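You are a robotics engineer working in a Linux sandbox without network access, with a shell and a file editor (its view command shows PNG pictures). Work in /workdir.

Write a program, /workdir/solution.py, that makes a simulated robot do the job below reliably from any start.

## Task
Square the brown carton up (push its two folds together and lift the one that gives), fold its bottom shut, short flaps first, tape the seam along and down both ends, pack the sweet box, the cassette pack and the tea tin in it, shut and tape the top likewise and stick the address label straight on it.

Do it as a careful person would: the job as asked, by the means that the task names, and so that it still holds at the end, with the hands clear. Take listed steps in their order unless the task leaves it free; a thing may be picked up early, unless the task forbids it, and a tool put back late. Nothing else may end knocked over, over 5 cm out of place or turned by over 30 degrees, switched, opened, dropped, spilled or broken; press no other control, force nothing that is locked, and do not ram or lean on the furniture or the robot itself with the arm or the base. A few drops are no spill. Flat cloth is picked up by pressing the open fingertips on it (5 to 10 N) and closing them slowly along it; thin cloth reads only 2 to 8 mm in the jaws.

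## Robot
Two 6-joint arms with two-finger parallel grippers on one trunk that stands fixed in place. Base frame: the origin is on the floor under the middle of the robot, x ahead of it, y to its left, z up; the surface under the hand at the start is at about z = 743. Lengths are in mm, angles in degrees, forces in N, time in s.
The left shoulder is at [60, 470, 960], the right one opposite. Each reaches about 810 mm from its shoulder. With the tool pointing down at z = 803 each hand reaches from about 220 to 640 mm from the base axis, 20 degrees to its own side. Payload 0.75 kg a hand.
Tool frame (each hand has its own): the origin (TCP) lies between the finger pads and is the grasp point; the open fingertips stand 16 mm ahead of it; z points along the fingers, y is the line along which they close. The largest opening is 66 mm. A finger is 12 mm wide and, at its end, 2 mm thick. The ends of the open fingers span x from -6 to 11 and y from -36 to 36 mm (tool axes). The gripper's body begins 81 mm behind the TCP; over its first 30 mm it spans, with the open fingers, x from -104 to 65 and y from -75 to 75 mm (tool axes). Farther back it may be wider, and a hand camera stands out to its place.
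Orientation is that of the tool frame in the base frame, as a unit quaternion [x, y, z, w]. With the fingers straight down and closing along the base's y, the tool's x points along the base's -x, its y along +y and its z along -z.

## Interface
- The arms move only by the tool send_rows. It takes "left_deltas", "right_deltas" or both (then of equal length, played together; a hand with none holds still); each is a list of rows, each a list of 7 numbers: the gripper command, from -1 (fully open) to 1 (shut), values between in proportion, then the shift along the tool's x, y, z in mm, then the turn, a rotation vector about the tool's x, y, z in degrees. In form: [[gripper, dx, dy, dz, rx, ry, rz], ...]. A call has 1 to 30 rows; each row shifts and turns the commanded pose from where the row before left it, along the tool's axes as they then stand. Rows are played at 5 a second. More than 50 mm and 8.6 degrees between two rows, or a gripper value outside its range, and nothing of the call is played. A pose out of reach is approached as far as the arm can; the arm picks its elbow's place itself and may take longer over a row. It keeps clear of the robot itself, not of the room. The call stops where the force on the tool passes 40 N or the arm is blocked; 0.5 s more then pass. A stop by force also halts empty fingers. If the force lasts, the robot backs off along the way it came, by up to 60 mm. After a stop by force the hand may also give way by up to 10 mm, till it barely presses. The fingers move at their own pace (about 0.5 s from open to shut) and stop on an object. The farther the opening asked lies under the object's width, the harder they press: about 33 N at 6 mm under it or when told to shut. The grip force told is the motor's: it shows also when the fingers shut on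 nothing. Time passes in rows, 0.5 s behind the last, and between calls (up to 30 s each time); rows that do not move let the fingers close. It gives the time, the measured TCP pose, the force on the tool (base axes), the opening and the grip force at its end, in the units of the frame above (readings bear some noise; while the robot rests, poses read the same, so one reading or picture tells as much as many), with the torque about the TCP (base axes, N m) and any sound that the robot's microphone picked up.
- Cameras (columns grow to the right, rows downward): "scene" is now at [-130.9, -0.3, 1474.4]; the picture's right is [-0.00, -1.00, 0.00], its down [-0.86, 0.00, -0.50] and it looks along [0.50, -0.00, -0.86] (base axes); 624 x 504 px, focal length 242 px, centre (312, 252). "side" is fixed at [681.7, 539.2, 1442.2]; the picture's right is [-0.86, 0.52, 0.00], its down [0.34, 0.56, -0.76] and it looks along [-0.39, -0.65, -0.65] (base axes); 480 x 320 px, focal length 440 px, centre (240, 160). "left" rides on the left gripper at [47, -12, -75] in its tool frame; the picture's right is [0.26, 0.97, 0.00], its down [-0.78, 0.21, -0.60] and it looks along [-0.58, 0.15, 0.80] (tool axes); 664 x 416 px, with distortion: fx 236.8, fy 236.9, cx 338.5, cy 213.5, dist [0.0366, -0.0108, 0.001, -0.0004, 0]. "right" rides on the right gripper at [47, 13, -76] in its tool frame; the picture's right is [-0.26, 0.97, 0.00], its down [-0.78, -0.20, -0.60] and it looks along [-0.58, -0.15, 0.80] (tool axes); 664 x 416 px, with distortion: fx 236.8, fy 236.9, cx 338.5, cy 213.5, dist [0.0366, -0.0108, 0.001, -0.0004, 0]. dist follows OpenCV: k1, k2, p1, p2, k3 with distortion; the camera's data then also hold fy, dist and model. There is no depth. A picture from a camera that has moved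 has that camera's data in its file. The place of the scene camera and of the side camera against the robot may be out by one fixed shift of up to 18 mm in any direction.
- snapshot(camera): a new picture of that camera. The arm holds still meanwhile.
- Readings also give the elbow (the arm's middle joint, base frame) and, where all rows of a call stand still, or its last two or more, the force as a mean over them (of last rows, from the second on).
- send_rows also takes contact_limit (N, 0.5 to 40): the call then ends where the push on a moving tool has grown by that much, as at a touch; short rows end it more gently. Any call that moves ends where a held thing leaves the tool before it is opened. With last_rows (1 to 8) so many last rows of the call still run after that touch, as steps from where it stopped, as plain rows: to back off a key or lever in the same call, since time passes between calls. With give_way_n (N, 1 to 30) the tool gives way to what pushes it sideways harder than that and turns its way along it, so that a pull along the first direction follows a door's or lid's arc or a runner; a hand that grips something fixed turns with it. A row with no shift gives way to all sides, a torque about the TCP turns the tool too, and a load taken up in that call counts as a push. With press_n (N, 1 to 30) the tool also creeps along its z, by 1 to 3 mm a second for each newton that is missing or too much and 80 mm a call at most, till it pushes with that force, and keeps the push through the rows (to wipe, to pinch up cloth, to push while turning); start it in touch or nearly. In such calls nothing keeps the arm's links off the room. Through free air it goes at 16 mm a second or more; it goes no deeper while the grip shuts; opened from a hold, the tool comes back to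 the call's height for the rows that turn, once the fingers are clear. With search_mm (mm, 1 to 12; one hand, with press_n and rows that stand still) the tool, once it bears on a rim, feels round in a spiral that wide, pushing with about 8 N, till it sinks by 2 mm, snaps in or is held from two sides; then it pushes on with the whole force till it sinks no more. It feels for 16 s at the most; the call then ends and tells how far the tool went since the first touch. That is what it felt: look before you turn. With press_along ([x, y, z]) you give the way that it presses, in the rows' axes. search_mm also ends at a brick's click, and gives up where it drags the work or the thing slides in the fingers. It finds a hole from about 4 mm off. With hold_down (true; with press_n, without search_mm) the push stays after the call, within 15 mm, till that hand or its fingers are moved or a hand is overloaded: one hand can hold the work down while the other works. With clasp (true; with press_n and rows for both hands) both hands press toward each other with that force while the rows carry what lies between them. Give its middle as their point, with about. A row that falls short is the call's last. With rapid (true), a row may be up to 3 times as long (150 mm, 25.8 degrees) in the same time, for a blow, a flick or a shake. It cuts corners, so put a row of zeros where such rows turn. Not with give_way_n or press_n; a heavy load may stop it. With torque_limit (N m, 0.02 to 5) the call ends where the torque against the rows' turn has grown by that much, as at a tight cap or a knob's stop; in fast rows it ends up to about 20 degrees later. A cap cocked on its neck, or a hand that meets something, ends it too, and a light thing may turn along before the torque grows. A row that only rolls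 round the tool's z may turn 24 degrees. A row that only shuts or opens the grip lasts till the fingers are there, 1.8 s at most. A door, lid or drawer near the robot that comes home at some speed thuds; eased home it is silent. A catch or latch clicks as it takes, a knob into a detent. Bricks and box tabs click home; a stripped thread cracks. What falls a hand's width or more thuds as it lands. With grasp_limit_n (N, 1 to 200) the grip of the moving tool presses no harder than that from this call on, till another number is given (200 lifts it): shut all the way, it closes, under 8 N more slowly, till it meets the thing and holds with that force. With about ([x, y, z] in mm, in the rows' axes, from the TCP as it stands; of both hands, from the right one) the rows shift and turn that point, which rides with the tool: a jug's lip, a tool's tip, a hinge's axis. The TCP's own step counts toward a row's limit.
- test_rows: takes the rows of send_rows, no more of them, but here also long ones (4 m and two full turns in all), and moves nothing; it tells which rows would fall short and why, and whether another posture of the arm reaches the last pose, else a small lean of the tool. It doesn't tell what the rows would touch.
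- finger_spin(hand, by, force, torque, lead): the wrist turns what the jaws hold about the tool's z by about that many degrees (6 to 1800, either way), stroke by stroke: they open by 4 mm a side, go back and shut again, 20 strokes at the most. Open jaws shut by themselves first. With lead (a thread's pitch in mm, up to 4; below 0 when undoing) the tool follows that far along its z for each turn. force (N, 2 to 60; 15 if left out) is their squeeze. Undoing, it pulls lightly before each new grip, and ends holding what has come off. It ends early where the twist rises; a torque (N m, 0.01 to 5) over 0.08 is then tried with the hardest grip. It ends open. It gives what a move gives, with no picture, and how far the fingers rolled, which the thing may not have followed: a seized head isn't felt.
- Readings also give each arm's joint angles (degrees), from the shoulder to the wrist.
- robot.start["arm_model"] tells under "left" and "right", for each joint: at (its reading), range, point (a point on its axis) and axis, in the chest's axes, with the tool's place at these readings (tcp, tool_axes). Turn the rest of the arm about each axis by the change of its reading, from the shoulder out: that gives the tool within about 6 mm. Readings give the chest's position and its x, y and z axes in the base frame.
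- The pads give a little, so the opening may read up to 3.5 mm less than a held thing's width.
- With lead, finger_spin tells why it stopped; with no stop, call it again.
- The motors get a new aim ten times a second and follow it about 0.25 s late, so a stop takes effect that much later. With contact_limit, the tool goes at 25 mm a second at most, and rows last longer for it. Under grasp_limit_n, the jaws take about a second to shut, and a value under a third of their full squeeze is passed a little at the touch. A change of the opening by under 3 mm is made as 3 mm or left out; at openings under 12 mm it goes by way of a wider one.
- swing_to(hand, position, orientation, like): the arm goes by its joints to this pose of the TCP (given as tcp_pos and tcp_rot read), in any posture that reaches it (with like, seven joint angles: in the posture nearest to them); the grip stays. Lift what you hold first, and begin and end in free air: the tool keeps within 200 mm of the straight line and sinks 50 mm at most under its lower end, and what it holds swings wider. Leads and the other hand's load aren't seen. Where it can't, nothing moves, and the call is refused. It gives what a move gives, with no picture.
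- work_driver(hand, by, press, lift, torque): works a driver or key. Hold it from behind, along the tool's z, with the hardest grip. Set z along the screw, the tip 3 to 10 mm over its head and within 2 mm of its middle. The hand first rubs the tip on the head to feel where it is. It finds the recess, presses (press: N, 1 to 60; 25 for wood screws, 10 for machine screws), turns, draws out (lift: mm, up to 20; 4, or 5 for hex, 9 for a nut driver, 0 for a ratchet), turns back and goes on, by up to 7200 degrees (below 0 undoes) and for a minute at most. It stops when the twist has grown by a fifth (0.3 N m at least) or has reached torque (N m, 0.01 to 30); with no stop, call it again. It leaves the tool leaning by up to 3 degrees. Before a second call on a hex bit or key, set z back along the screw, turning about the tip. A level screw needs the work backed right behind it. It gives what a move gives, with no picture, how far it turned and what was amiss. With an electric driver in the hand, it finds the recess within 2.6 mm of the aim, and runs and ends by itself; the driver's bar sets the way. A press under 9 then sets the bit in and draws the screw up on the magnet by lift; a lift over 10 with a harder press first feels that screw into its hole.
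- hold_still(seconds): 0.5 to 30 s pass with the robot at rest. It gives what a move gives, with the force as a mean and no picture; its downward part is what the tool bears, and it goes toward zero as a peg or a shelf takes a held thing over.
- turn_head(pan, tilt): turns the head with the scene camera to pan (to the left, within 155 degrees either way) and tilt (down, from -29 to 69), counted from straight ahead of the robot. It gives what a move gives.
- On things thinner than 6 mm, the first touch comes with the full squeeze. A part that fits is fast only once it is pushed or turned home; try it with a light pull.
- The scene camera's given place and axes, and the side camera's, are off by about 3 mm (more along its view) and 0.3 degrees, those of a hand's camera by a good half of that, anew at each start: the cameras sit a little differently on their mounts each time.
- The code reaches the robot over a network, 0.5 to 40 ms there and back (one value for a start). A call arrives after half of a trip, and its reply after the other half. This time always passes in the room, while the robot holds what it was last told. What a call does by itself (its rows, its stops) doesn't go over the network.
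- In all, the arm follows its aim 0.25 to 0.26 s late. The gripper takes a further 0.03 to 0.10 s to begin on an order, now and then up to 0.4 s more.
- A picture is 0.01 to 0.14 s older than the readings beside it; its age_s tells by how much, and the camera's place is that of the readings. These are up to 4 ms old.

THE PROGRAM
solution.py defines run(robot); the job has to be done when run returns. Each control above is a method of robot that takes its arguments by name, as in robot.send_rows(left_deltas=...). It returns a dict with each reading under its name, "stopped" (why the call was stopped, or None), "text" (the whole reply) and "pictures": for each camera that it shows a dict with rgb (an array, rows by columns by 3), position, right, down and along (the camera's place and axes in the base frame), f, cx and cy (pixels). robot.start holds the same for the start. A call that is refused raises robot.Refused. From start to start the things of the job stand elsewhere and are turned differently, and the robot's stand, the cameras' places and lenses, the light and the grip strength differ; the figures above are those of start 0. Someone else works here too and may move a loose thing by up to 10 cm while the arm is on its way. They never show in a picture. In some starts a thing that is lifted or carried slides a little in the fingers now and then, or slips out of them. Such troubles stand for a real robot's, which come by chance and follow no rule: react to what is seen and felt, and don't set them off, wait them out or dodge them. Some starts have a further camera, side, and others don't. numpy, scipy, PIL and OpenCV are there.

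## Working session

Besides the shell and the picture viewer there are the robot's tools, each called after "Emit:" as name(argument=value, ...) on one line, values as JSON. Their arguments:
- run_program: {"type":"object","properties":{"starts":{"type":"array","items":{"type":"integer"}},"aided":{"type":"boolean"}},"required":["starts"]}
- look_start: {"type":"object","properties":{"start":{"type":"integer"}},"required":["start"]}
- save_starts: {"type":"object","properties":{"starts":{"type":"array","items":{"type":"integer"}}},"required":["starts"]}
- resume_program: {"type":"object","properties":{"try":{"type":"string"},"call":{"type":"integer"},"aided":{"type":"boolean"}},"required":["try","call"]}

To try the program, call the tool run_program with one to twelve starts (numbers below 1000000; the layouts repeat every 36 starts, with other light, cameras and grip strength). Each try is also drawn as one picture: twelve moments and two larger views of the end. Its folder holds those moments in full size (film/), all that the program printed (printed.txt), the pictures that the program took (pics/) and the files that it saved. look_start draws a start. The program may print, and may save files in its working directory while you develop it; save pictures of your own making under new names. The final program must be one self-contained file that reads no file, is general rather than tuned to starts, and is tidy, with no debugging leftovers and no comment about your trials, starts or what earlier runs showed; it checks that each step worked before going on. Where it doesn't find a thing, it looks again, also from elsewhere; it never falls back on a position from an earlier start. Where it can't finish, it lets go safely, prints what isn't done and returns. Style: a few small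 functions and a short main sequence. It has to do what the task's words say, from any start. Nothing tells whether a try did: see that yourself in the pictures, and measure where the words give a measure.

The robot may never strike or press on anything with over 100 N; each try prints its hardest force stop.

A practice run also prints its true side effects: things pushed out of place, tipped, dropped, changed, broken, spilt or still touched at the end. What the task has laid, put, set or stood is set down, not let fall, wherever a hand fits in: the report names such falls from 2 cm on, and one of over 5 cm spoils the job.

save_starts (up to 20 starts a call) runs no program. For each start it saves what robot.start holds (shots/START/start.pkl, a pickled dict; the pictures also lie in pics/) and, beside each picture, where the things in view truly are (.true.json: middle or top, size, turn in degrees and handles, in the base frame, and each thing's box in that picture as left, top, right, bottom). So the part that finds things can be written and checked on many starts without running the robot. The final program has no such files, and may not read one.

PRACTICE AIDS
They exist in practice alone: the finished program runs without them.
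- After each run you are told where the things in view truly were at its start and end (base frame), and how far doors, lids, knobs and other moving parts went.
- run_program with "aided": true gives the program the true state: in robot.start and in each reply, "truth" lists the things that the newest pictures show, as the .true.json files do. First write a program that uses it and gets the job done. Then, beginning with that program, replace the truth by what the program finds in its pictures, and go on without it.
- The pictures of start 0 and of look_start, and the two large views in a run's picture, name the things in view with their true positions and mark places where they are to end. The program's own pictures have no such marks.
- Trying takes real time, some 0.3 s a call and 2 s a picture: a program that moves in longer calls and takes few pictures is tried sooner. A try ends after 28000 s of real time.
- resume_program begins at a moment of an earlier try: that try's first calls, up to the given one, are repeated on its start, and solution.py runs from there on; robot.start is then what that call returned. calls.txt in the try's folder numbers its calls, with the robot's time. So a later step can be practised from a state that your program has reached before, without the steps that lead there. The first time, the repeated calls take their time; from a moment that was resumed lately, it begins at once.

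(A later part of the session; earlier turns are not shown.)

Emit:
run_program(starts=[36,37,38,39,40,41,42,43,44,47,48,49], aided=true)

```text
start 36: the program ran to its end; ended at 1125 s after 547 calls; force stops 0; side effects: none; picture: runs/118_start36/film.png
truly, at the start (base frame, mm): brown carton middle [287.0, -198.0, 741.0], turned -100.0 degrees; sweet box middle [368.0, -6.0, 757.0], turned -19.0 degrees; brown carton inside top [241.0, -189.0, 817.0], turned -100.0 degrees; cassette pack middle [385.0, 96.0, 774.0], turned -13.0 degrees; tea tin middle [400.0, 199.0, 774.0], turned 161.0 degrees; address label middle [524.0, -9.0, 814.0], turned -82.0 degrees; label feeder middle [562.0, -3.0, 776.0], turned -82.0 degrees; brown carton left top flap middle [380.0, -179.0, 747.0], turned to 0.0 degrees (shut 90.0, open 0.0); brown carton front top flap middle [377.0, -214.0, 741.0], turned to 0.0 degrees (shut 90.0, open 0.0); brown carton left wall middle [294.0, -163.0, 747.0], turned to 2.0 degrees (shut 90.0, open 0.0); brown carton back top flap middle [350.0, -362.0, 750.0], turned to 0.0 degrees (shut 90.0, open 0.0); brown carton back wall middle [260.0, -345.0, 750.0], turned to 178.0 degrees (shut 90.0, open 0.0); brown carton left bottom flap middle [208.0, -147.0, 747.0], turned to 0.0 degrees (shut 90.0, open 0.0); brown carton front bottom flap middle [197.0, -181.0, 741.0], turned to 0.0 degrees (shut 90.0, open 0.0); brown carton back bottom flap middle [171.0, -329.0, 750.0], turned to 0.0 degrees (shut 90.0, open 0.0); brown carton leaflet middle [665.0, -412.0, 872.0], turned -97.0 degrees
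truly, at the end (base frame, mm): brown carton middle [459.0, -79.0, 794.0], turned -40.0 degrees; address label middle [434.0, -111.0, 849.0], turned -131.0 degrees; red tape gun middle [341.0, -600.0, 768.0], turned -14.0 degrees; brown carton back top flap middle [382.0, -166.0, 847.0], turned to 90.2 degrees (shut 90.0, open 0.0); brown carton back wall middle [357.0, -195.0, 794.0], turned to 89.2 degrees (shut 90.0, open 0.0); brown carton right top flap middle [464.0, -184.0, 843.0], turned to 89.9 degrees (shut 90.0, open 0.0); brown carton leaflet middle [665.0, -412.0, 872.0], turned -97.0 degrees; brown carton right wall middle [493.0, -210.0, 794.0], turned to 90.8 degrees (shut 90.0, open 0.0)
truly, parts that move: brown carton left top flap turns from 90 (shut) to 0 (open) degrees: 0 at the start, -0.1 to 90 on the way, 89.9 at the end; brown carton front top flap turns from 90 (shut) to 0 (open) degrees: 0 at the start, -90.1 to 90.3 on the way, 90.2 at the end; brown carton left wall turns from 90 (shut) to 0 (open) degrees: 2 at the start, 2 to 135 on the way, 90.8 at the end; brown carton back top flap turns from 90 (shut) to 0 (open) degrees: 0 at the start, -104.4 to 90.3 on the way, 90.2 at the end; brown carton back wall turns from 90 (shut) to 0 (open) degrees: 178 at the start, 45 to 178 on the way, 89.2 at the end; brown carton left bottom flap turns from 90 (shut) to 0 (open) degrees: 0 at the start, 0 to 153.3 on the way, 89.7 at the end; brown carton front bottom flap turns from 90 (shut) to 0 (open) degrees: 0 at the start, -1.4 to 90.8 on the way, 90 at the end; brown carton back bottom flap turns from 90 (shut) to 0 (open) degrees: 0 at the start, -1.4 to 90.7 on the way, 90 at the end

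start 37: the program ran to its end; ended at 666 s after 281 calls; force stops 2, the hardest at 52 N; side effects: pc tea is still touched; pc sweet is still touched; pc tapes is still touched; picture: runs/118_start37/film.png
truly, at the start (base frame, mm): brown carton middle [377.0, -143.0, 741.0], turned -61.0 degrees; sweet box middle [377.0, 64.0, 757.0], turned -1.0 degrees; brown carton inside top [336.0, -165.0, 818.0], turned -61.0 degrees; cassette pack middle [258.0, 194.0, 774.0], turned -95.0 degrees; tea tin middle [364.0, 241.0, 774.0], turned -156.0 degrees; address label middle [569.0, 120.0, 814.0], turned -46.0 degrees; brown carton left wall middle [360.0, -112.0, 747.0], turned to 2.0 degrees (shut 90.0, open 0.0); brown carton left bottom flap middle [283.0, -154.0, 747.0], turned to 0.0 degrees (shut 90.0, open 0.0); brown carton left top flap middle [437.0, -70.0, 747.0], turned to 0.0 degrees (shut 90.0, open 0.0); brown carton front bottom flap middle [297.0, -187.0, 741.0], turned to 0.0 degrees (shut 90.0, open 0.0); brown carton front top flap middle [457.0, -99.0, 741.0], turned to 0.0 degrees (shut 90.0, open 0.0); brown carton back wall middle [449.0, -274.0, 750.0], turned to 178.0 degrees (shut 90.0, open 0.0); brown carton back bottom flap middle [369.0, -318.0, 750.0], turned to 0.0 degrees (shut 90.0, open 0.0); brown carton back top flap middle [529.0, -230.0, 750.0], turned to 0.0 degrees (shut 90.0, open 0.0); label feeder middle [596.0, 146.0, 777.0], turned -46.0 degrees; red tape gun middle [542.0, -469.0, 768.0], turned 26.0 degrees
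truly, at the end (base frame, mm): brown carton middle [296.0, 8.0, 741.0], turned -4.0 degrees; sweet box middle [-52.0, -3.0, 851.0], turned -150.0 degrees; cassette pack middle [53.0, -87.0, 868.0], turned 150.0 degrees; tea tin middle [56.0, 79.0, 868.0], turned -6.0 degrees; address label middle [569.0, 120.0, 814.0], turned -46.0 degrees; brown carton back bottom flap middle [291.0, -83.0, 895.0], turned to 0.1 degrees (shut 90.0, open 0.0); brown carton back wall middle [297.0, 8.0, 895.0], turned to 90.6 degrees (shut 90.0, open 0.0); brown carton back top flap middle [303.0, 99.0, 895.0], turned to 0.0 degrees (shut 90.0, open 0.0); brown carton left bottom flap middle [218.0, -47.0, 818.0], turned to 74.6 degrees (shut 90.0, open 0.0); brown carton left wall middle [185.0, 15.0, 818.0], turned to 89.4 degrees (shut 90.0, open 0.0); brown carton right bottom flap middle [367.0, -46.0, 818.0], turned to 90.0 degrees (shut 90.0, open 0.0); brown carton front bottom flap middle [290.0, -83.0, 742.0], turned to 1.1 degrees (shut 90.0, open 0.0); label feeder middle [596.0, 146.0, 777.0], turned -46.0 degrees
truly, parts that move: brown carton left wall turns from 90 (shut) to 0 (open) degrees: 2 at the start, 2 to 135 on the way, 89.4 at the end; brown carton left bottom flap turns from 90 (shut) to 0 (open) degrees: 0 at the start, 0 to 132.5 on the way, 74.6 at the end; brown carton left top flap turns from 90 (shut) to 0 (open) degrees: 0 at the start, 0 to 5 on the way, 1.3 at the end; brown carton front bottom flap turns from 90 (shut) to 0 (open) degrees: 0 at the start, 0 to 6.1 on the way, 1.1 at the end; brown carton front top flap turns from 90 (shut) to 0 (open) degrees: 0 at the start, -4.6 to 0.9 on the way, 0.9 at the end; brown carton back wall turns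 from 90 (shut) to 0 (open) degrees: 178 at the start, 45 to 178 on the way, 90.6 at the end; brown carton back bottom flap turns from 90 (shut) to 0 (open) degrees: 0 at the start, -8.9 to 22.7 on the way, 0.1 at the end; brown carton back top flap turns from 90 (shut) to 0 (open) degrees: 0 at the start, 0 to 13.6 on the way, 0 at the end

start 38: the program ran to its end; ended at 1075 s after 507 calls; force stops 0; side effects: none; picture: runs/118_start38/film.png
truly, at the start (base frame, mm): brown carton middle [364.0, -140.0, 746.0], turned -97.0 degrees; sweet box middle [420.0, 98.0, 762.0], turned -176.0 degrees; brown carton inside top [317.0, -134.0, 822.0], turned -97.0 degrees; cassette pack middle [440.0, 243.0, 779.0], turned 135.0 degrees; tea tin middle [568.0, 80.0, 779.0], turned 169.0 degrees; address label middle [572.0, 196.0, 819.0], turned -77.0 degrees; brown carton left wall middle [368.0, -105.0, 752.0], turned to 2.0 degrees (shut 90.0, open 0.0); brown carton back wall middle [345.0, -288.0, 755.0], turned to 178.0 degrees (shut 90.0, open 0.0); brown carton front top flap middle [454.0, -151.0, 746.0], turned to 0.0 degrees (shut 90.0, open 0.0); brown carton left top flap middle [455.0, -116.0, 752.0], turned to 0.0 degrees (shut 90.0, open 0.0); brown carton back top flap middle [435.0, -300.0, 755.0], turned to 0.0 degrees (shut 90.0, open 0.0); brown carton front bottom flap middle [273.0, -128.0, 746.0], turned to 0.0 degrees (shut 90.0, open 0.0); brown carton left bottom flap middle [282.0, -94.0, 752.0], turned to 0.0 degrees (shut 90.0, open 0.0); brown carton back bottom flap middle [254.0, -277.0, 755.0], turned to 0.0 degrees (shut 90.0, open 0.0); label feeder middle [609.0, 204.0, 781.0], turned -77.0 degrees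; red tape gun middle [437.0, -507.0, 773.0], turned 25.0 degrees
truly, at the end (base frame, mm): brown carton middle [459.0, -49.0, 799.0], turned -39.0 degrees; address label middle [439.0, -82.0, 854.0], turned -130.0 degrees; red tape gun middle [439.0, -509.0, 773.0], turned 25.0 degrees; brown carton back wall middle [360.0, -167.0, 799.0], turned to 89.3 degrees (shut 90.0, open 0.0); brown carton back top flap middle [384.0, -137.0, 852.0], turned to 90.2 degrees (shut 90.0, open 0.0); brown carton right top flap middle [467.0, -154.0, 848.0], turned to 89.9 degrees (shut 90.0, open 0.0)
truly, parts that move: brown carton left wall turns from 90 (shut) to 0 (open) degrees: 2 at the start, 2 to 135 on the way, 90.7 at the end; brown carton back wall turns from 90 (shut) to 0 (open) degrees: 178 at the start, 45 to 178 on the way, 89.3 at the end; brown carton front top flap turns from 90 (shut) to 0 (open) degrees: 0 at the start, -91.8 to 90.3 on the way, 90.3 at the end; brown carton left top flap turns from 90 (shut) to 0 (open) degrees: 0 at the start, 0 to 90.1 on the way, 89.9 at the end; brown carton back top flap turns from 90 (shut) to 0 (open) degrees: 0 at the start, -104 to 90.3 on the way, 90.2 at the end; brown carton front bottom flap turns from 90 (shut) to 0 (open) degrees: 0 at the start, 0 to 91 on the way, 90 at the end; brown carton left bottom flap turns from 90 (shut) to 0 (open) degrees: 0 at the start, 0 to 148.3 on the way, 89.7 at the end; brown carton back bottom flap turns from 90 (shut) to 0 (open) degrees: 0 at the start, 0 to 91 on the way, 90 at the end

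start 39: the program ran to its end; ended at 1108 s after 538 calls; force stops 0; side effects: none; picture: runs/118_start39/film.png
truly, at the start (base frame, mm): sweet box middle [524.0, 173.0, 753.0], turned 168.0 degrees; brown carton inside top [476.0, -208.0, 813.0], turned -84.0 degrees; cassette pack middle [425.0, 85.0, 770.0], turned -7.0 degrees; tea tin middle [358.0, -16.0, 770.0], turned 129.0 degrees; address label middle [575.0, 17.0, 810.0], turned -77.0 degrees; brown carton left bottom flap middle [433.0, -177.0, 743.0], turned to 0.0 degrees (shut 90.0, open 0.0); brown carton front bottom flap middle [432.0, -213.0, 737.0], turned to 0.0 degrees (shut 90.0, open 0.0); brown carton left wall middle [520.0, -169.0, 743.0], turned to 2.0 degrees (shut 90.0, open 0.0); label feeder middle [612.0, 25.0, 772.0], turned -77.0 degrees; brown carton back bottom flap middle [447.0, -362.0, 746.0], turned to 0.0 degrees (shut 90.0, open 0.0); brown carton left top flap middle [607.0, -160.0, 743.0], turned to 0.0 degrees (shut 90.0, open 0.0); brown carton back wall middle [538.0, -353.0, 746.0], turned to 178.0 degrees (shut 90.0, open 0.0); brown carton front top flap middle [614.0, -195.0, 737.0], turned to 0.0 degrees (shut 90.0, open 0.0)
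truly, at the end (base frame, mm): brown carton middle [463.0, -82.0, 790.0], turned -44.0 degrees; address label middle [434.0, -118.0, 845.0], turned -133.0 degrees; red tape gun middle [547.0, -565.0, 764.0], turned 10.0 degrees; brown carton back top flap middle [381.0, -164.0, 843.0], turned to 90.2 degrees (shut 90.0, open 0.0); brown carton back wall middle [355.0, -192.0, 790.0], turned to 89.2 degrees (shut 90.0, open 0.0); brown carton right top flap middle [462.0, -188.0, 839.0], turned to 89.9 degrees (shut 90.0, open 0.0); brown carton right wall middle [489.0, -215.0, 790.0], turned to 90.8 degrees (shut 90.0, open 0.0)
truly, parts that move: brown carton left bottom flap turns from 90 (shut) to 0 (open) degrees: 0 at the start, 0 to 153.8 on the way, 89.7 at the end; brown carton front bottom flap turns from 90 (shut) to 0 (open) degrees: 0 at the start, -1.5 to 90.8 on the way, 90 at the end; brown carton left wall turns from 90 (shut) to 0 (open) degrees: 2 at the start, 2 to 135 on the way, 90.8 at the end; brown carton back bottom flap turns from 90 (shut) to 0 (open) degrees: 0 at the start, -1.4 to 90.8 on the way, 90 at the end; brown carton left top flap turns from 90 (shut) to 0 (open) degrees: 0 at the start, 0 to 92.8 on the way, 89.9 at the end; brown carton back wall turns from 90 (shut) to 0 (open) degrees: 178 at the start, 45 to 178 on the way, 89.2 at the end; brown carton front top flap turns from 90 (shut) to 0 (open) degrees: 0 at the start, -93.4 to 90.3 on the way, 90.3 at the end; brown carton back top flap turns from 90 (shut) to 0 (open) degrees: 0 at the start, -103.4 to 90.3 on the way, 90.2 at the end

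start 40: the program ran to its end; ended at 972 s after 420 calls; force stops 0; side effects: pc tea is still touched; pc sweet is still touched; pc tapes is still touched; picture: runs/118_start40/film.png
truly, at the start (base frame, mm): brown carton middle [428.0, -281.0, 752.0], turned -89.0 degrees; sweet box middle [436.0, -117.0, 768.0], turned -12.0 degrees; brown carton inside top [381.0, -281.0, 828.0], turned -89.0 degrees; cassette pack middle [489.0, 169.0, 785.0], turned 93.0 degrees; tea tin middle [345.0, 106.0, 785.0], turned -19.0 degrees; address label middle [548.0, -34.0, 825.0], turned -89.0 degrees; label feeder middle [586.0, -34.0, 787.0], turned -89.0 degrees; brown carton left bottom flap middle [340.0, -247.0, 758.0], turned to 0.0 degrees (shut 90.0, open 0.0); brown carton front bottom flap middle [337.0, -282.0, 752.0], turned to 0.0 degrees (shut 90.0, open 0.0); brown carton left wall middle [428.0, -246.0, 758.0], turned to 2.0 degrees (shut 90.0, open 0.0); brown carton left top flap middle [515.0, -244.0, 758.0], turned to 0.0 degrees (shut 90.0, open 0.0); brown carton back bottom flap middle [339.0, -432.0, 761.0], turned to 0.0 degrees (shut 90.0, open 0.0); brown carton front top flap middle [519.0, -280.0, 752.0], turned to 0.0 degrees (shut 90.0, open 0.0); brown carton back wall middle [430.0, -431.0, 761.0], turned to 178.0 degrees (shut 90.0, open 0.0); brown carton right bottom flap middle [343.0, -467.0, 754.0], turned to -0.0 degrees (shut 90.0, open 0.0); brown carton right wall middle [431.0, -466.0, 754.0], turned to 2.0 degrees (shut 90.0, open 0.0)
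truly, at the end (base frame, mm): brown carton middle [382.0, -198.0, 905.0], turned -26.0 degrees; tea tin middle [54.0, 80.0, 868.0], turned 130.0 degrees; address label middle [548.0, -34.0, 825.0], turned -89.0 degrees; brown carton left wall middle [280.0, -147.0, 828.0], turned to 91.8 degrees (shut 90.0, open 0.0); brown carton left top flap middle [242.0, -226.0, 828.0], turned to 1.4 degrees (shut 90.0, open 0.0); brown carton front top flap middle [341.0, -280.0, 904.0], turned to 1.0 degrees (shut 90.0, open 0.0); brown carton back wall middle [378.0, -196.0, 752.0], turned to 88.2 degrees (shut 90.0, open 0.0); label feeder middle [586.0, -33.0, 787.0], turned -89.0 degrees; brown carton back top flap middle [337.0, -277.0, 752.0], turned to 1.0 degrees (shut 90.0, open 0.0); brown carton right wall middle [480.0, -246.0, 828.0], turned to 91.8 degrees (shut 90.0, open 0.0); brown carton right top flap middle [440.0, -324.0, 828.0], turned to 1.3 degrees (shut 90.0, open 0.0)
truly, parts that move: brown carton left bottom flap turns from 90 (shut) to 0 (open) degrees: 0 at the start, 0 to 145.8 on the way, 89.9 at the end; brown carton front bottom flap turns from 90 (shut) to 0 (open) degrees: 0 at the start, 0 to 90.4 on the way, 90.2 at the end; brown carton left wall turns from 90 (shut) to 0 (open) degrees: 2 at the start, 2 to 135 on the way, 91.8 at the end; brown carton left top flap turns from 90 (shut) to 0 (open) degrees: 0 at the start, 0 to 4.9 on the way, 1.4 at the end; brown carton back bottom flap turns from 90 (shut) to 0 (open) degrees: 0 at the start, 0 to 90.4 on the way, 90.2 at the end; brown carton front top flap turns from 90 (shut) to 0 (open) degrees: 0 at the start, 0 to 4.5 on the way, 1 at the end; brown carton back wall turns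 from 90 (shut) to 0 (open) degrees: 178 at the start, 45 to 178 on the way, 88.2 at the end; brown carton right bottom flap turns from 90 (shut) to 0 (open) degrees: -0 at the start, -0 to 152.5 on the way, 89.9 at the end

start 41: the program ran to its end; ended at 1124 s after 539 calls; force stops 0; side effects: none; picture: runs/118_start41/film.png
truly, at the start (base frame, mm): brown carton middle [451.0, -71.0, 740.0], turned -57.0 degrees; sweet box middle [362.0, 150.0, 757.0], turned -19.0 degrees; brown carton inside top [411.0, -97.0, 817.0], turned -57.0 degrees; cassette pack middle [386.0, 256.0, 774.0], turned -171.0 degrees; tea tin middle [499.0, 345.0, 774.0], turned 88.0 degrees; address label middle [578.0, 166.0, 814.0], turned -72.0 degrees; brown carton left bottom flap middle [359.0, -89.0, 747.0], turned to 0.0 degrees (shut 90.0, open 0.0); brown carton front bottom flap middle [374.0, -121.0, 740.0], turned to 0.0 degrees (shut 90.0, open 0.0); brown carton left wall middle [432.0, -41.0, 747.0], turned to 2.0 degrees (shut 90.0, open 0.0); brown carton left top flap middle [505.0, 6.0, 747.0], turned to 0.0 degrees (shut 90.0, open 0.0); label feeder middle [614.0, 178.0, 776.0], turned -72.0 degrees; brown carton back bottom flap middle [456.0, -246.0, 750.0], turned to 0.0 degrees (shut 90.0, open 0.0); brown carton front top flap middle [527.0, -21.0, 740.0], turned to 0.0 degrees (shut 90.0, open 0.0); brown carton back wall middle [533.0, -196.0, 750.0], turned to 178.0 degrees (shut 90.0, open 0.0); brown carton back top flap middle [609.0, -146.0, 750.0], turned to 0.0 degrees (shut 90.0, open 0.0)
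truly, at the end (base frame, mm): brown carton middle [458.0, -49.0, 794.0], turned -39.0 degrees; address label middle [433.0, -82.0, 849.0], turned -130.0 degrees; red tape gun middle [493.0, -461.0, 768.0], turned 35.0 degrees; brown carton back top flap middle [384.0, -138.0, 847.0], turned to 90.1 degrees (shut 90.0, open 0.0); brown carton back wall middle [360.0, -167.0, 794.0], turned to 89.4 degrees (shut 90.0, open 0.0); brown carton right top flap middle [466.0, -155.0, 843.0], turned to 89.8 degrees (shut 90.0, open 0.0)
truly, parts that move: brown carton left bottom flap turns from 90 (shut) to 0 (open) degrees: 0 at the start, 0 to 150.6 on the way, 89.7 at the end; brown carton front bottom flap turns from 90 (shut) to 0 (open) degrees: 0 at the start, 0 to 90.6 on the way, 90 at the end; brown carton left wall turns from 90 (shut) to 0 (open) degrees: 2 at the start, 2 to 135 on the way, 90.6 at the end; brown carton left top flap turns from 90 (shut) to 0 (open) degrees: 0 at the start, 0 to 91.9 on the way, 89.8 at the end; brown carton back bottom flap turns from 90 (shut) to 0 (open) degrees: 0 at the start, 0 to 90.7 on the way, 90 at the end; brown carton front top flap turns from 90 (shut) to 0 (open) degrees: 0 at the start, -93.3 to 90.3 on the way, 90.1 at the end; brown carton back wall turns from 90 (shut) to 0 (open) degrees: 178 at the start, 45 to 178 on the way, 89.4 at the end; brown carton back top flap turns from 90 (shut) to 0 (open) degrees: 0 at the start, -102.8 to 90.3 on the way, 90.1 at the end

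start 42: the program ran to its end; ended at 1765 s after 835 calls; force stops 0; side effects: none; picture: runs/118_start42/film.png
truly, at the start (base frame, mm): sweet box middle [343.0, 151.0, 749.0], turned 77.0 degrees; brown carton inside top [429.0, -83.0, 809.0], turned -114.0 degrees; cassette pack middle [528.0, 166.0, 766.0], turned 12.0 degrees; tea tin middle [500.0, 90.0, 766.0], turned -102.0 degrees; address label middle [621.0, 80.0, 806.0], turned -94.0 degrees; brown carton back bottom flap middle [328.0, -202.0, 742.0], turned to 0.0 degrees (shut 90.0, open 0.0); brown carton front bottom flap middle [389.0, -65.0, 732.0], turned to 0.0 degrees (shut 90.0, open 0.0); brown carton left bottom flap middle [406.0, -35.0, 739.0], turned to 0.0 degrees (shut 90.0, open 0.0); brown carton back wall middle [411.0, -239.0, 742.0], turned to 178.0 degrees (shut 90.0, open 0.0); brown carton left wall middle [486.0, -70.0, 739.0], turned to 2.0 degrees (shut 90.0, open 0.0); brown carton right wall middle [397.0, -272.0, 735.0], turned to 2.0 degrees (shut 90.0, open 0.0); brown carton back top flap middle [495.0, -276.0, 742.0], turned to 0.0 degrees (shut 90.0, open 0.0); brown carton front top flap middle [556.0, -139.0, 732.0], turned to 0.0 degrees (shut 90.0, open 0.0); brown carton left top flap middle [566.0, -106.0, 739.0], turned to 0.0 degrees (shut 90.0, open 0.0); brown carton right top flap middle [477.0, -307.0, 735.0], turned to -0.0 degrees (shut 90.0, open 0.0); label feeder middle [659.0, 77.0, 768.0], turned -94.0 degrees
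truly, at the end (base frame, mm): brown carton middle [458.0, -53.0, 786.0], turned -39.0 degrees; address label middle [433.0, -86.0, 841.0], turned -130.0 degrees; red tape gun middle [509.0, -559.0, 760.0], turned -8.0 degrees; brown carton back top flap middle [383.0, -141.0, 839.0], turned to 90.2 degrees (shut 90.0, open 0.0); brown carton back wall middle [358.0, -170.0, 786.0], turned to 89.2 degrees (shut 90.0, open 0.0); brown carton right top flap middle [465.0, -158.0, 835.0], turned to 89.9 degrees (shut 90.0, open 0.0)
truly, parts that move: brown carton back bottom flap turns from 90 (shut) to 0 (open) degrees: 0 at the start, -1.5 to 90.4 on the way, 90 at the end; brown carton front bottom flap turns from 90 (shut) to 0 (open) degrees: 0 at the start, -1 to 90.4 on the way, 90 at the end; brown carton left bottom flap turns from 90 (shut) to 0 (open) degrees: 0 at the start, 0 to 142.1 on the way, 89.7 at the end; brown carton back wall turns from 90 (shut) to 0 (open) degrees: 178 at the start, 45 to 178 on the way, 89.2 at the end; brown carton left wall turns from 90 (shut) to 0 (open) degrees: 2 at the start, 2 to 135 on the way, 90.8 at the end; brown carton right wall turns from 90 (shut) to 0 (open) degrees: 2 at the start, 2 to 135 on the way, 90.8 at the end; brown carton back top flap turns from 90 (shut) to 0 (open) degrees: 0 at the start, -98.5 to 90.3 on the way, 90.2 at the end; brown carton front top flap turns from 90 (shut) to 0 (open) degrees: 0 at the start, -91.4 to 90.3 on the way, 90.3 at the end

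start 43: the program ran to its end; ended at 1150 s after 553 calls; force stops 0; side effects: none; picture: runs/118_start43/film.png
truly, at the start (base frame, mm): sweet box middle [449.0, 106.0, 761.0], turned -6.0 degrees; brown carton inside top [440.0, -89.0, 822.0], turned -90.0 degrees; cassette pack middle [425.0, 245.0, 778.0], turned 27.0 degrees; tea tin middle [538.0, 209.0, 778.0], turned 133.0 degrees; address label middle [652.0, 129.0, 818.0], turned -65.0 degrees; brown carton left bottom flap middle [400.0, -54.0, 751.0], turned to 0.0 degrees (shut 90.0, open 0.0); brown carton front bottom flap middle [396.0, -89.0, 745.0], turned to 0.0 degrees (shut 90.0, open 0.0); brown carton back bottom flap middle [395.0, -239.0, 754.0], turned to 0.0 degrees (shut 90.0, open 0.0); brown carton left wall middle [487.0, -54.0, 751.0], turned to 2.0 degrees (shut 90.0, open 0.0); brown carton back wall middle [487.0, -239.0, 754.0], turned to 178.0 degrees (shut 90.0, open 0.0); brown carton left top flap middle [574.0, -54.0, 751.0], turned to 0.0 degrees (shut 90.0, open 0.0); brown carton front top flap middle [578.0, -89.0, 745.0], turned to 0.0 degrees (shut 90.0, open 0.0)
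truly, at the end (base frame, mm): brown carton middle [461.0, -47.0, 798.0], turned -39.0 degrees; address label middle [434.0, -82.0, 853.0], turned -130.0 degrees; red tape gun middle [467.0, -442.0, 772.0], turned 4.0 degrees; brown carton back wall middle [363.0, -166.0, 798.0], turned to 89.5 degrees (shut 90.0, open 0.0); brown carton back top flap middle [387.0, -136.0, 851.0], turned to 90.2 degrees (shut 90.0, open 0.0); brown carton right top flap middle [470.0, -153.0, 847.0], turned to 89.9 degrees (shut 90.0, open 0.0)
truly, parts that move: brown carton left bottom flap turns from 90 (shut) to 0 (open) degrees: 0 at the start, 0 to 151.5 on the way, 89.7 at the end; brown carton front bottom flap turns from 90 (shut) to 0 (open) degrees: 0 at the start, 0 to 90.8 on the way, 90 at the end; brown carton back bottom flap turns from 90 (shut) to 0 (open) degrees: 0 at the start, 0 to 90.8 on the way, 90 at the end; brown carton left wall turns from 90 (shut) to 0 (open) degrees: 2 at the start, 2 to 135 on the way, 90.5 at the end; brown carton back wall turns from 90 (shut) to 0 (open) degrees: 178 at the start, 45 to 178 on the way, 89.5 at the end; brown carton left top flap turns from 90 (shut) to 0 (open) degrees: 0 at the start, 0 to 90 on the way, 89.9 at the end; brown carton front top flap turns from 90 (shut) to 0 (open) degrees: 0 at the start, -93.4 to 90.3 on the way, 90.3 at the end; brown carton back top flap turns from 90 (shut) to 0 (open) degrees: 0 at the start, -102 to 90.3 on the way, 90.2 at the end

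start 44: the program ran to its end; ended at 1152 s after 546 calls; force stops 0; side effects: none; picture: runs/118_start44/film.png
truly, at the start (base frame, mm): brown carton middle [382.0, -238.0, 745.0], turned -111.0 degrees; sweet box middle [455.0, 0.0, 761.0], turned -62.0 degrees; brown carton inside top [338.0, -220.0, 821.0], turned -111.0 degrees; cassette pack middle [407.0, 166.0, 778.0], turned -173.0 degrees; tea tin middle [517.0, 172.0, 778.0], turned 15.0 degrees; address label middle [610.0, -30.0, 818.0], turned -79.0 degrees; brown carton left bottom flap middle [313.0, -173.0, 751.0], turned to 0.0 degrees (shut 90.0, open 0.0); brown carton front bottom flap middle [297.0, -204.0, 745.0], turned to 0.0 degrees (shut 90.0, open 0.0); brown carton left wall middle [395.0, -205.0, 751.0], turned to 2.0 degrees (shut 90.0, open 0.0); brown carton back bottom flap middle [242.0, -344.0, 754.0], turned to 0.0 degrees (shut 90.0, open 0.0); brown carton left top flap middle [476.0, -236.0, 751.0], turned to 0.0 degrees (shut 90.0, open 0.0); brown carton back wall middle [328.0, -377.0, 754.0], turned to 178.0 degrees (shut 90.0, open 0.0); brown carton front top flap middle [467.0, -271.0, 745.0], turned to 0.0 degrees (shut 90.0, open 0.0); brown carton back top flap middle [413.0, -410.0, 754.0], turned to 0.0 degrees (shut 90.0, open 0.0)
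truly, at the end (base frame, mm): brown carton middle [454.0, -76.0, 798.0], turned -38.0 degrees; address label middle [431.0, -109.0, 853.0], turned -131.0 degrees; red tape gun middle [429.0, -637.0, 772.0], turned -17.0 degrees; brown carton back top flap middle [381.0, -165.0, 851.0], turned to 90.2 degrees (shut 90.0, open 0.0); brown carton back wall middle [357.0, -195.0, 798.0], turned to 89.2 degrees (shut 90.0, open 0.0); brown carton right top flap middle [464.0, -181.0, 847.0], turned to 89.9 degrees (shut 90.0, open 0.0); brown carton right wall middle [493.0, -205.0, 798.0], turned to 90.8 degrees (shut 90.0, open 0.0)
truly, parts that move: brown carton left bottom flap turns from 90 (shut) to 0 (open) degrees: 0 at the start, 0 to 147.5 on the way, 89.7 at the end; brown carton front bottom flap turns from 90 (shut) to 0 (open) degrees: 0 at the start, 0 to 90.8 on the way, 90 at the end; brown carton left wall turns from 90 (shut) to 0 (open) degrees: 2 at the start, 2 to 135 on the way, 90.8 at the end; brown carton back bottom flap turns from 90 (shut) to 0 (open) degrees: 0 at the start, 0 to 90.9 on the way, 90 at the end; brown carton left top flap turns from 90 (shut) to 0 (open) degrees: 0 at the start, 0 to 91.1 on the way, 89.9 at the end; brown carton back wall turns from 90 (shut) to 0 (open) degrees: 178 at the start, 45 to 178 on the way, 89.2 at the end; brown carton front top flap turns from 90 (shut) to 0 (open) degrees: 0 at the start, -92.7 to 90.3 on the way, 90.3 at the end; brown carton back top flap turns from 90 (shut) to 0 (open) degrees: 0 at the start, -100.9 to 90.3 on the way, 90.2 at the end

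start 47: the program ran to its end; ended at 1373 s after 666 calls; force stops 0; side effects: none; picture: runs/118_start47/film.png
truly, at the start (base frame, mm): brown carton middle [385.0, -91.0, 738.0], turned -91.0 degrees; sweet box middle [447.0, 132.0, 754.0], turned -141.0 degrees; brown carton inside top [338.0, -91.0, 814.0], turned -91.0 degrees; cassette pack middle [311.0, 197.0, 771.0], turned -71.0 degrees; tea tin middle [590.0, 90.0, 771.0], turned 13.0 degrees; address label middle [557.0, 207.0, 811.0], turned -89.0 degrees; brown carton left wall middle [386.0, -56.0, 744.0], turned to 2.0 degrees (shut 90.0, open 0.0); brown carton back wall middle [383.0, -241.0, 747.0], turned to 178.0 degrees (shut 90.0, open 0.0); brown carton front top flap middle [477.0, -92.0, 738.0], turned to 0.0 degrees (shut 90.0, open 0.0); brown carton left top flap middle [473.0, -57.0, 744.0], turned to 0.0 degrees (shut 90.0, open 0.0); brown carton back top flap middle [475.0, -242.0, 747.0], turned to 0.0 degrees (shut 90.0, open 0.0); brown carton front bottom flap middle [294.0, -90.0, 738.0], turned to 0.0 degrees (shut 90.0, open 0.0); brown carton left bottom flap middle [298.0, -55.0, 744.0], turned to 0.0 degrees (shut 90.0, open 0.0); brown carton back bottom flap middle [292.0, -240.0, 747.0], turned to 0.0 degrees (shut 90.0, open 0.0); red tape gun middle [495.0, -445.0, 765.0], turned 27.0 degrees; label feeder middle [595.0, 208.0, 773.0], turned -89.0 degrees
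truly, at the end (base frame, mm): brown carton middle [464.0, -64.0, 791.0], turned -40.0 degrees; address label middle [440.0, -94.0, 846.0], turned -130.0 degrees; red tape gun middle [501.0, -448.0, 765.0], turned 25.0 degrees; brown carton back top flap middle [389.0, -151.0, 844.0], turned to 90.2 degrees (shut 90.0, open 0.0); brown carton back wall middle [364.0, -180.0, 791.0], turned to 89.3 degrees (shut 90.0, open 0.0); brown carton right top flap middle [471.0, -169.0, 840.0], turned to 90.0 degrees (shut 90.0, open 0.0)
truly, parts that move: brown carton left wall turns from 90 (shut) to 0 (open) degrees: 2 at the start, 2 to 135 on the way, 90.7 at the end; brown carton back wall turns from 90 (shut) to 0 (open) degrees: 178 at the start, 45 to 178 on the way, 89.3 at the end; brown carton front top flap turns from 90 (shut) to 0 (open) degrees: 0 at the start, -89.3 to 90.3 on the way, 90.3 at the end; brown carton left top flap turns from 90 (shut) to 0 (open) degrees: 0 at the start, 0 to 93 on the way, 90 at the end; brown carton back top flap turns from 90 (shut) to 0 (open) degrees: 0 at the start, -102.4 to 90.3 on the way, 90.2 at the end; brown carton front bottom flap turns from 90 (shut) to 0 (open) degrees: 0 at the start, 0 to 90.4 on the way, 90 at the end; brown carton left bottom flap turns from 90 (shut) to 0 (open) degrees: 0 at the start, 0 to 155.3 on the way, 89.7 at the end; brown carton back bottom flap turns from 90 (shut) to 0 (open) degrees: 0 at the start, 0 to 90.5 on the way, 90 at the end

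start 48: the program ran to its end; ended at 1146 s after 538 calls; force stops 0; side effects: none; picture: runs/118_start48/film.png
truly, at the start (base frame, mm): brown carton middle [492.0, -234.0, 733.0], turned -96.0 degrees; sweet box middle [455.0, 33.0, 749.0], turned 91.0 degrees; brown carton inside top [445.0, -229.0, 809.0], turned -96.0 degrees; cassette pack middle [317.0, 76.0, 766.0], turned 38.0 degrees; tea tin middle [453.0, 212.0, 766.0], turned 169.0 degrees; address label middle [543.0, 39.0, 806.0], turned -96.0 degrees; brown carton left bottom flap middle [409.0, -189.0, 739.0], turned to 0.0 degrees (shut 90.0, open 0.0); label feeder middle [581.0, 34.0, 768.0], turned -96.0 degrees; brown carton front bottom flap middle [401.0, -224.0, 733.0], turned to 0.0 degrees (shut 90.0, open 0.0); brown carton left wall middle [496.0, -199.0, 739.0], turned to 2.0 degrees (shut 90.0, open 0.0); brown carton back bottom flap middle [385.0, -373.0, 742.0], turned to 0.0 degrees (shut 90.0, open 0.0); brown carton back wall middle [476.0, -383.0, 742.0], turned to 178.0 degrees (shut 90.0, open 0.0); brown carton left top flap middle [583.0, -208.0, 739.0], turned to 0.0 degrees (shut 90.0, open 0.0); brown carton front top flap middle [583.0, -244.0, 733.0], turned to 0.0 degrees (shut 90.0, open 0.0)
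truly, at the end (base frame, mm): brown carton middle [457.0, -55.0, 786.0], turned -39.0 degrees; address label middle [438.0, -82.0, 841.0], turned -126.0 degrees; red tape gun middle [371.0, -587.0, 760.0], turned -6.0 degrees; brown carton back top flap middle [381.0, -142.0, 839.0], turned to 90.2 degrees (shut 90.0, open 0.0); brown carton back wall middle [357.0, -172.0, 786.0], turned to 89.1 degrees (shut 90.0, open 0.0); brown carton right top flap middle [464.0, -159.0, 835.0], turned to 90.0 degrees (shut 90.0, open 0.0)
truly, parts that move: brown carton left bottom flap turns from 90 (shut) to 0 (open) degrees: 0 at the start, 0 to 154.4 on the way, 89.7 at the end; brown carton front bottom flap turns from 90 (shut) to 0 (open) degrees: 0 at the start, 0 to 90.6 on the way, 90 at the end; brown carton left wall turns from 90 (shut) to 0 (open) degrees: 2 at the start, 2 to 135 on the way, 90.9 at the end; brown carton back bottom flap turns from 90 (shut) to 0 (open) degrees: 0 at the start, 0 to 90.8 on the way, 90 at the end; brown carton back wall turns from 90 (shut) to 0 (open) degrees: 178 at the start, 45 to 178 on the way, 89.1 at the end; brown carton left top flap turns from 90 (shut) to 0 (open) degrees: 0 at the start, 0 to 94 on the way, 90 at the end; brown carton front top flap turns from 90 (shut) to 0 (open) degrees: 0 at the start, -92.3 to 90.3 on the way, 90.3 at the end; brown carton back top flap turns from 90 (shut) to 0 (open) degrees: 0 at the start, -102.2 to 90.3 on the way, 90.2 at the end

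start 49: the program ran to its end; ended at 302 s after 150 calls; force stops 0; side effects: pc tea is still touched; pc sweet is still touched; pc tapes is still touched; picture: runs/118_start49/film.png
truly, at the start (base frame, mm): brown carton middle [391.0, -156.0, 750.0], turned -107.0 degrees; sweet box middle [426.0, 31.0, 767.0], turned 13.0 degrees; brown carton inside top [346.0, -142.0, 827.0], turned -107.0 degrees; cassette pack middle [399.0, 172.0, 784.0], turned 70.0 degrees; tea tin middle [486.0, 153.0, 784.0], turned 69.0 degrees; address label middle [626.0, 104.0, 824.0], turned -102.0 degrees; brown carton left bottom flap middle [318.0, -97.0, 757.0], turned to 0.0 degrees (shut 90.0, open 0.0); brown carton front bottom flap middle [304.0, -129.0, 750.0], turned to 0.0 degrees (shut 90.0, open 0.0); brown carton left wall middle [401.0, -122.0, 757.0], turned to 2.0 degrees (shut 90.0, open 0.0); brown carton back bottom flap middle [261.0, -273.0, 760.0], turned to 0.0 degrees (shut 90.0, open 0.0); brown carton back wall middle [348.0, -299.0, 760.0], turned to 178.0 degrees (shut 90.0, open 0.0); brown carton left top flap middle [485.0, -147.0, 757.0], turned to 0.0 degrees (shut 90.0, open 0.0); brown carton front top flap middle [479.0, -182.0, 750.0], turned to 0.0 degrees (shut 90.0, open 0.0); brown carton back top flap middle [436.0, -326.0, 760.0], turned to 0.0 degrees (shut 90.0, open 0.0)
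truly, at the end (base frame, mm): brown carton middle [391.0, -156.0, 750.0], turned -107.0 degrees; sweet box middle [-49.0, 0.0, 851.0], turned -180.0 degrees; brown carton inside top [346.0, -142.0, 827.0], turned -107.0 degrees; cassette pack middle [53.0, 80.0, 868.0], turned 150.0 degrees; tea tin middle [53.0, -87.0, 868.0], turned 39.0 degrees; address label middle [626.0, 104.0, 824.0], turned -102.0 degrees; red tape gun middle [432.0, -503.0, 778.0], turned 4.0 degrees; brown carton right top flap middle [422.0, -358.0, 753.0], turned to -0.0 degrees (shut 90.0, open 0.0); brown carton back wall middle [348.0, -299.0, 760.0], turned to 178.0 degrees (shut 90.0, open 0.0); brown carton back top flap middle [436.0, -326.0, 760.0], turned to 0.0 degrees (shut 90.0, open 0.0); brown carton back bottom flap middle [261.0, -273.0, 760.0], turned to 0.0 degrees (shut 90.0, open 0.0)
truly, parts that move: brown carton left bottom flap turns from 90 (shut) to 0 (open) degrees: 0 at the start, 0 to 0 on the way, 0 at the end; brown carton front bottom flap turns from 90 (shut) to 0 (open) degrees: 0 at the start, 0 to 0 on the way, 0 at the end; brown carton left wall turns from 90 (shut) to 0 (open) degrees: 2 at the start, 2 to 2 on the way, 2 at the end; brown carton back bottom flap turns from 90 (shut) to 0 (open) degrees: 0 at the start, 0 to 0 on the way, 0 at the end; brown carton back wall turns from 90 (shut) to 0 (open) degrees: 178 at the start, 178 to 178 on the way, 178 at the end; brown carton left top flap turns from 90 (shut) to 0 (open) degrees: 0 at the start, 0 to 0 on the way, 0 at the end; brown carton front top flap turns from 90 (shut) to 0 (open) degrees: 0 at the start, 0 to 0 on the way, 0 at the end; brown carton back top flap turns from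 90 (shut) to 0 (open) degrees: 0 at the start, 0 to 0 on the way, 0 at the end
```

```bash
cd /workdir && W=900 ./o2
```

```text
== 118_start36
0:survey@1 plan 5 7:drag@114 g(0) g(-2 2) 8:square@140 g(-1 1) 9:roll@161 r(-1 -4 0) 13:roll@282 r(-2 -3 0) 24:park@540 cpu 113 t 1125.3 
== 118_start37
0:survey@1 tape(5 1 0) plan 7 7:drag@102 g(0 -2) g(-3 -1) g(-2 -1) 8:square@144 g(-2 -2) 9:roll@164 r(-6 -3 -1) 10:bend@180 [190 left] [flaps (1 90 -1 90) (1 95 0 75)] 11:tape@196 !! 218  16 (left hand):  at 49 N (the re [-2.7, 4.6, 1.8] [-2.2, -1.5, 4.7] FAILED  16 (left hand):  tape shut fold !! 224  19 (left hand):  at 52 N (the re [4.0, -1.9, 4.6] [-0.5, 0.3, -1.0] truth misfit (136) o26 carto (89) (1 90 0 75) (296 0 -12) err (-1) (1 5 1 0) (117 -109 -30 0) the carton is not where it should be FAILED the carton is not where it should be tape shut fold [seek 0.25 None] [seek 0.25 None] [seek 0.27 None] [seek 0.29 None] [seek 0.28 None] [seek 0.26 None] [seek 0.35 None] [seek 0.20 None] o27 sought carto (412 -109 -42 0) None [296.0, 8.0, 741.0] -4.0 0 Not done: taping its bottom, and all that follows it (the carton is not to be found). cpu 181 t 665.6 
== 118_start38
0:survey@1 tape(-4 -4 0) plan 7 7:drag@101 g(-1 -1) 8:square@116 g(-2 0) [o14 cart moved 28] 9:roll@136 r(5 4 0) 10:bend@153 [164 left] 13:roll@263 r(1 1 -1) 22:label@467 [479 refused ] 24:park@500 cpu 112 t 1075.1 
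== 118_start39
0:survey@1 plan 3 7:drag@104 g(-1) g(-1 -1) 8:square@131 g(-1 -1) [o16 cart moved 30] 9:roll@151 r(-6 -1 3) 10:bend@167 [176 left] [177 left] 11:tape@182 [230 refused ] o30 held tape slid (-2 8 4) err (6 -7 2) 13:roll@280 r(-6 -1 1) 19:tape@403 [452 refused ] o64 held tape slid (-5 12 4) err (3 -3 1) 24:park@531 cpu 111 t 1108.2 
== 118_start40
0:survey@1 cass(1 -4 -1) tea (1 -4 0) tape(6 5 1) plan 7 3:shelve@86 FAILED the sweet box is not where it should be shelve pick rise [seek 0.57 None] [seek 0.88 None] o9 sought sweet (492 -114 168 0) None [488.0, -116.0, 768.0] -13.0 0 7:drag@129 g(0) [o14 cart moved 27] g(-1 0) 8:square@154 g(-1 -1) [o18 cart moved 28] 9:roll@175 r(-8 -5 -1) 13:roll@296 truth misfit (132) r(-9 4 0) 14:bend@316 truth misfit (118) [o39 cart moved 67] o39 carto (88) (1 0 1 0) (333 -126 -91) err (2) (17 0 -14 0) (-80 1 1 0) truth misfit (118) o40 carto (88) (1 0 1 0) (333 -126 -91) err (2) (16 0 -13 0) (-79 0 1 0) truth misfit (84) o41 carto (88) (1 1 1 1) (420 -76 -45) err (2) (-2 -1 -11 -1) (-37 -29 4 0) truth misfit (97) o42 carto (88) (1 1 1 1) (423 -72 -45) err (2) (-4 -1 -11 -1) (-42 -30 3 0) truth misfit (59) [o43 cart moved 101] o43 carto (88) (1 1 1 1) (409 -137 -27) err (2) (-65 -1 -73 -1) (-28 -6
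== 118_start41
0:survey@1 plan 7 7:drag@101 g(-1) g(-2 1) 8:square@129 g(-2 -1) [o16 cart moved 29] 9:roll@149 r(-3 0 0) 11:tape@182 [228 refused ] 13:roll@277 r(-7 0 0) 19:tape@401 [448 refused ] [467 left] FAILED the tape gun is not where it should be return_gun put reach [seek 0.61 None] [seek 0.86 None] o64 sought tape (518 -492 47 0) None [517.0, -492.0, 768.0] 47.0 0 24:park@532 cpu 142 t 1123.5 
== 118_start42
0:survey@1 cass(-2 -4 -1) tape(-7 0 -1) feed(-4 -3 0) plan 6 7:drag@113 g(-2) g(-3 -1) g(-5 0) 8:square@152 g(-1 -2) 9:roll@172 r(-1 -1 -1) 10:bend@189 [200 left] [201 left] 11:tape@206 o33 held tape slid (-2 0 -1) err (7 3 -7) o34 held tape slid (2 -1 3) err (-3 4 -9) [gaps 22 (52 10)] FAILED the tape has gaps tape o41 held tape slid (3 0 -2) err (7 1 -8) [336 refused ] o42 held tape slid (5 0 -2) err (-5 1 -8) [gaps 22 (52 10)] FAILED the tape has gaps tape [398 left] FAILED the tape gun is not where it should be fetch_gun bring approach [seek 0.74 None] [seek 0.99 None] o50 sought tape (518 -617 8 0) None [524.0, -616.0, 760.0] 9.0 0 o56 held tape slid (13 -5 -2) err (-3 1 -8) [gaps 22 (52 10)] FAILED the tape has gaps tape o66 held tape slid (0 2 -1) err (7 2 -8) o67 held tape slid (1 -2 1) err (-6 2 -7) [gaps 22 (52 10)] FAILED the tape has gaps tape Not done well: taping its bottom
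== 118_start43
0:survey@1 plan 7 2:shelve@69 [o5 tea moved 99] FAILED the left hand does not get at the tea tin shelve pick approach 7:drag@124 g(-2) g(-3 0) 8:square@150 g(-1 -2) 9:roll@170 r(0 -4 1) 10:bend@187 [198 left] [199 left] 13:roll@300 r(-7 1 -2) 24:park@546 cpu 110 t 1150.2 
== 118_start44
0:survey@1 tape(5 1 0) plan 7 2:shelve@69 [77 left] FAILED the tea tin is not where it should be shelve pick rise [seek 0.60 (90, 0)] [seek 0.81 (90, 0)] o6 sought tea t (527 235 172 0) (90, 0) [524.0, 236.0, 769.0] -6.0 89 7:drag@128 g(0) g(-2 1) 8:square@153 g(-1 -2) 9:roll@173 r(-1 -2 -1) 10:bend@189 [198 left] [199 left] 11:tape@204 o32 held tape slid (-7 2 14) err (5 1 -4) 13:roll@297 r(0 1 1) 24:park@539 cpu 137 t 1152.3 
== 118_start47
0:survey@1 plan 7 7:drag@101 g(-1) 8:square@112 g(-1 0) 9:roll@133 r(-1 -2 0) 10:bend@149 [158 left] 11:tape@164 [gaps 17 (52 20)] FAILED the tape has gaps tape [275 refused ] o36 held tape slid (7 0 -1) err (6 -7 -4) [gaps 17 (52 20)] FAILED the tape has gaps tape [354 refused ] o45 held tape slid (-1 4 -6) err (-3 6 -8) o46 held tape slid (0 5 3) err (6 -7 -3) 13:roll@403 r(-5 4 0) 17:pack@498 o67 tea t (-55 4 150) the tea tin is not where it should be FAILED the tea tin is not where it should be pack bring pick [seek 0.40 None] [seek 0.66 None] o68 sought tea t (-57 -1 75 95) None [-55.0, 4.0, 868.0] -137.0 0 19:tape@556 [593 refused ] o82 held tape slid (-3 6 3) err (8 -8 -2) 24:park@659 cpu 138 t 1372.7 
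== 118_start48
0:survey@1 plan 5 7:drag@115 g(0) g(-2 0) 8:square@140 g(3 0) 9:roll@160 r(0 2 0) 13:roll@280 r(-3 -1 -2) 22:label@498 [510 refused ] 24:park@531 cpu 116 t 1145.7 
== 118_start49
0:survey@1 plan 3 1:shelve@51 o4 tea t (53 -87 -30) the tea tin is not where it should be FAILED the tea tin is not where it should be shelve put locate [seek 0.47 None] [seek 0.70 None] o5 sought tea t (53 -87 30 83) None [53.0, -87.0, 868.0] 39.0 0 7:drag@118 FAILED the left hand does not get at the carton drag approach reach FAILED the left hand does not get at the carton drag approach reach FAILED the left hand does not get at the carton drag approach reach FAILED the left hand does not get at the carton drag approach reach Not done: making room, and all that follows it (the left hand does not get at the carton). cpu 57 t 301.6 
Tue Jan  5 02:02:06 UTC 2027
```

```bash
cd /workdir; cp -r src bak/src118; cat runs/118_start42/out.txt | tr '\n' ' ' | sed 's/  */ /g' | cut -c250-2200; echo; echo; cat runs/118_start47/out.txt | tr '\n' ' ' | sed 's/  */ /g' | cut -c200-1000; cat dev/jl.py dev/ol.py
```

```text
-2) 9:roll@172 r(-1 -1 -1) 10:bend@189 [200 left] [201 left] 11:tape@206 o33 held tape slid (-2 0 -1) err (7 3 -7) [263 rip, rip] [264 rip, rip] [266 rip, rip, rip, rip] [268 rip, rip] [269 rip] [270 snap] o34 held tape slid (2 -1 3) err (-3 4 -9) [gaps 22 (52 10)] FAILED the tape has gaps tape o41 held tape slid (3 0 -2) err (7 1 -8) [327 rip, rip, rip] [328 rip] [330 rip, rip, rip, rip] [332 rip, rip] [333 rip] [334 snap] [336 refused it found no way there; nothing moved] o42 held tape slid (5 0 -2) err (-5 1 -8) [gaps 22 (52 10)] FAILED the tape has gaps tape [398 left] FAILED the tape gun is not where it should be fetch_gun bring approach [seek 0.74 None] [seek 0.99 None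] o50 sought tape (518 -617 8 0) None [524.0, -616.0, 760.0] 9.0 0 [443 rip] [444 rip, rip] [446 rip, rip, rip, rip, rip] [448 rip] [449 rip, rip] [450 snap] o56 held tape slid (13 -5 -2) err (-3 1 -8) [gaps 22 (52 10)] FAILED the tape has gaps tape o66 held tape slid (0 2 -1) err (7 2 -8) [528 rip, rip] [529 rip, rip] [531 rip, rip, rip, rip] [533 rip] [534 rip, rip] [535 snap] o67 held tape slid (1 -2 1) err (-6 2 -7) [gaps 22 (52 10)] FAILED the tape has gaps tape Not done well: taping its bottom (the tape has gaps). 12:slide@563 13:roll@576 r(4 -2 0) 14:bend@596 15:pack@624 16:pack@643 17:pack@661 18:bend@682 19:tape@700 [761 rip, rip] [762 rip, rip] [764 rip, rip, rip, rip] [766 rip, rip, snap, rip] [767 snap] o101 held tape slid (-11 -1 10) err (-2 5 -11) 20:shove_gun@786 21:slide@798 22:label@798 23:check_label@819 24:park@828 cpu 181 t 1764.7 


@133 r(-1 -2 0) 10:bend@149 [158 left] 11:tape@164 [220 rip, rip] [221 rip, rip] [223 rip, rip, rip, rip] [225 rip, rip] [226 rip, rip] [227 snap] [gaps 17 (52 20)] FAILED the tape has gaps tape [275 refused it found no way there; nothing moved] [284 rip, rip] [285 rip, rip] [287 rip, rip, rip, rip] [289 rip] [290 rip, rip] [291 snap] o36 held tape slid (7 0 -1) err (6 -7 -4) [gaps 17 (52 20)] FAILED the tape has gaps tape [354 refused it found no way there; nothing moved] o45 held tape slid (-1 4 -6) err (-3 6 -8) [363 rip, rip, rip] [364 rip, rip] [366 rip, rip, rip, rip] [368 rip, rip] [369 snap] o46 held tape slid (0 5 3) err (6 -7 -3) 12:slide@390 13:roll@403 r(-5 4 0) 14:bend@424 15:pack@452 16:pack@480 17:pack@498 o67 tea t (-55 4 150) the tea tin is not where it should be FAILED the
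exec(open('/workdir/dev/sv.py').read())
d,hh,a,b=sys.argv[1:]
for h,n,st,w,F,sent,j,meant,way,le in pickle.load(open(glob.glob(f'runs/{d.replace("_","_start")}/joints.pkl')[0],'rb')):
    if int(a)<=n<=int(b) and not le and h[0]==hh: print(n,f(F),f(meant),'j-meant',f(j-meant,1),'j-sent',f(j-sent,1),f(way),f((forward(h,j)-forward(h,meant))[:3,3]))
# ol.py 094_12 a b : list observations
exec(open('/workdir/dev/ev.py').read())
for k in range(int(sys.argv[2]),int(sys.argv[3])+1):
    o,C,V=obs(f'{sys.argv[1]}/{k}'); n=o['name']; A=o.get('after',o['before'])['state']
    print(k,f's{o["step"]}@{o["call"]}',o['kind'][:4],n[:5],*(['exp',f(C.state[n][:3]),'got',f(A[n][:3]),'true',f(o['true'].get(n,ZERO)[:3])] if o['kind']=='locate' else []),*[h[0]+f(forward(h,V[0].joints[h]+A[h])[:3,3]-UP*A['table'][3]) for h in SIDE if h in [v.camera for v in V]])
```

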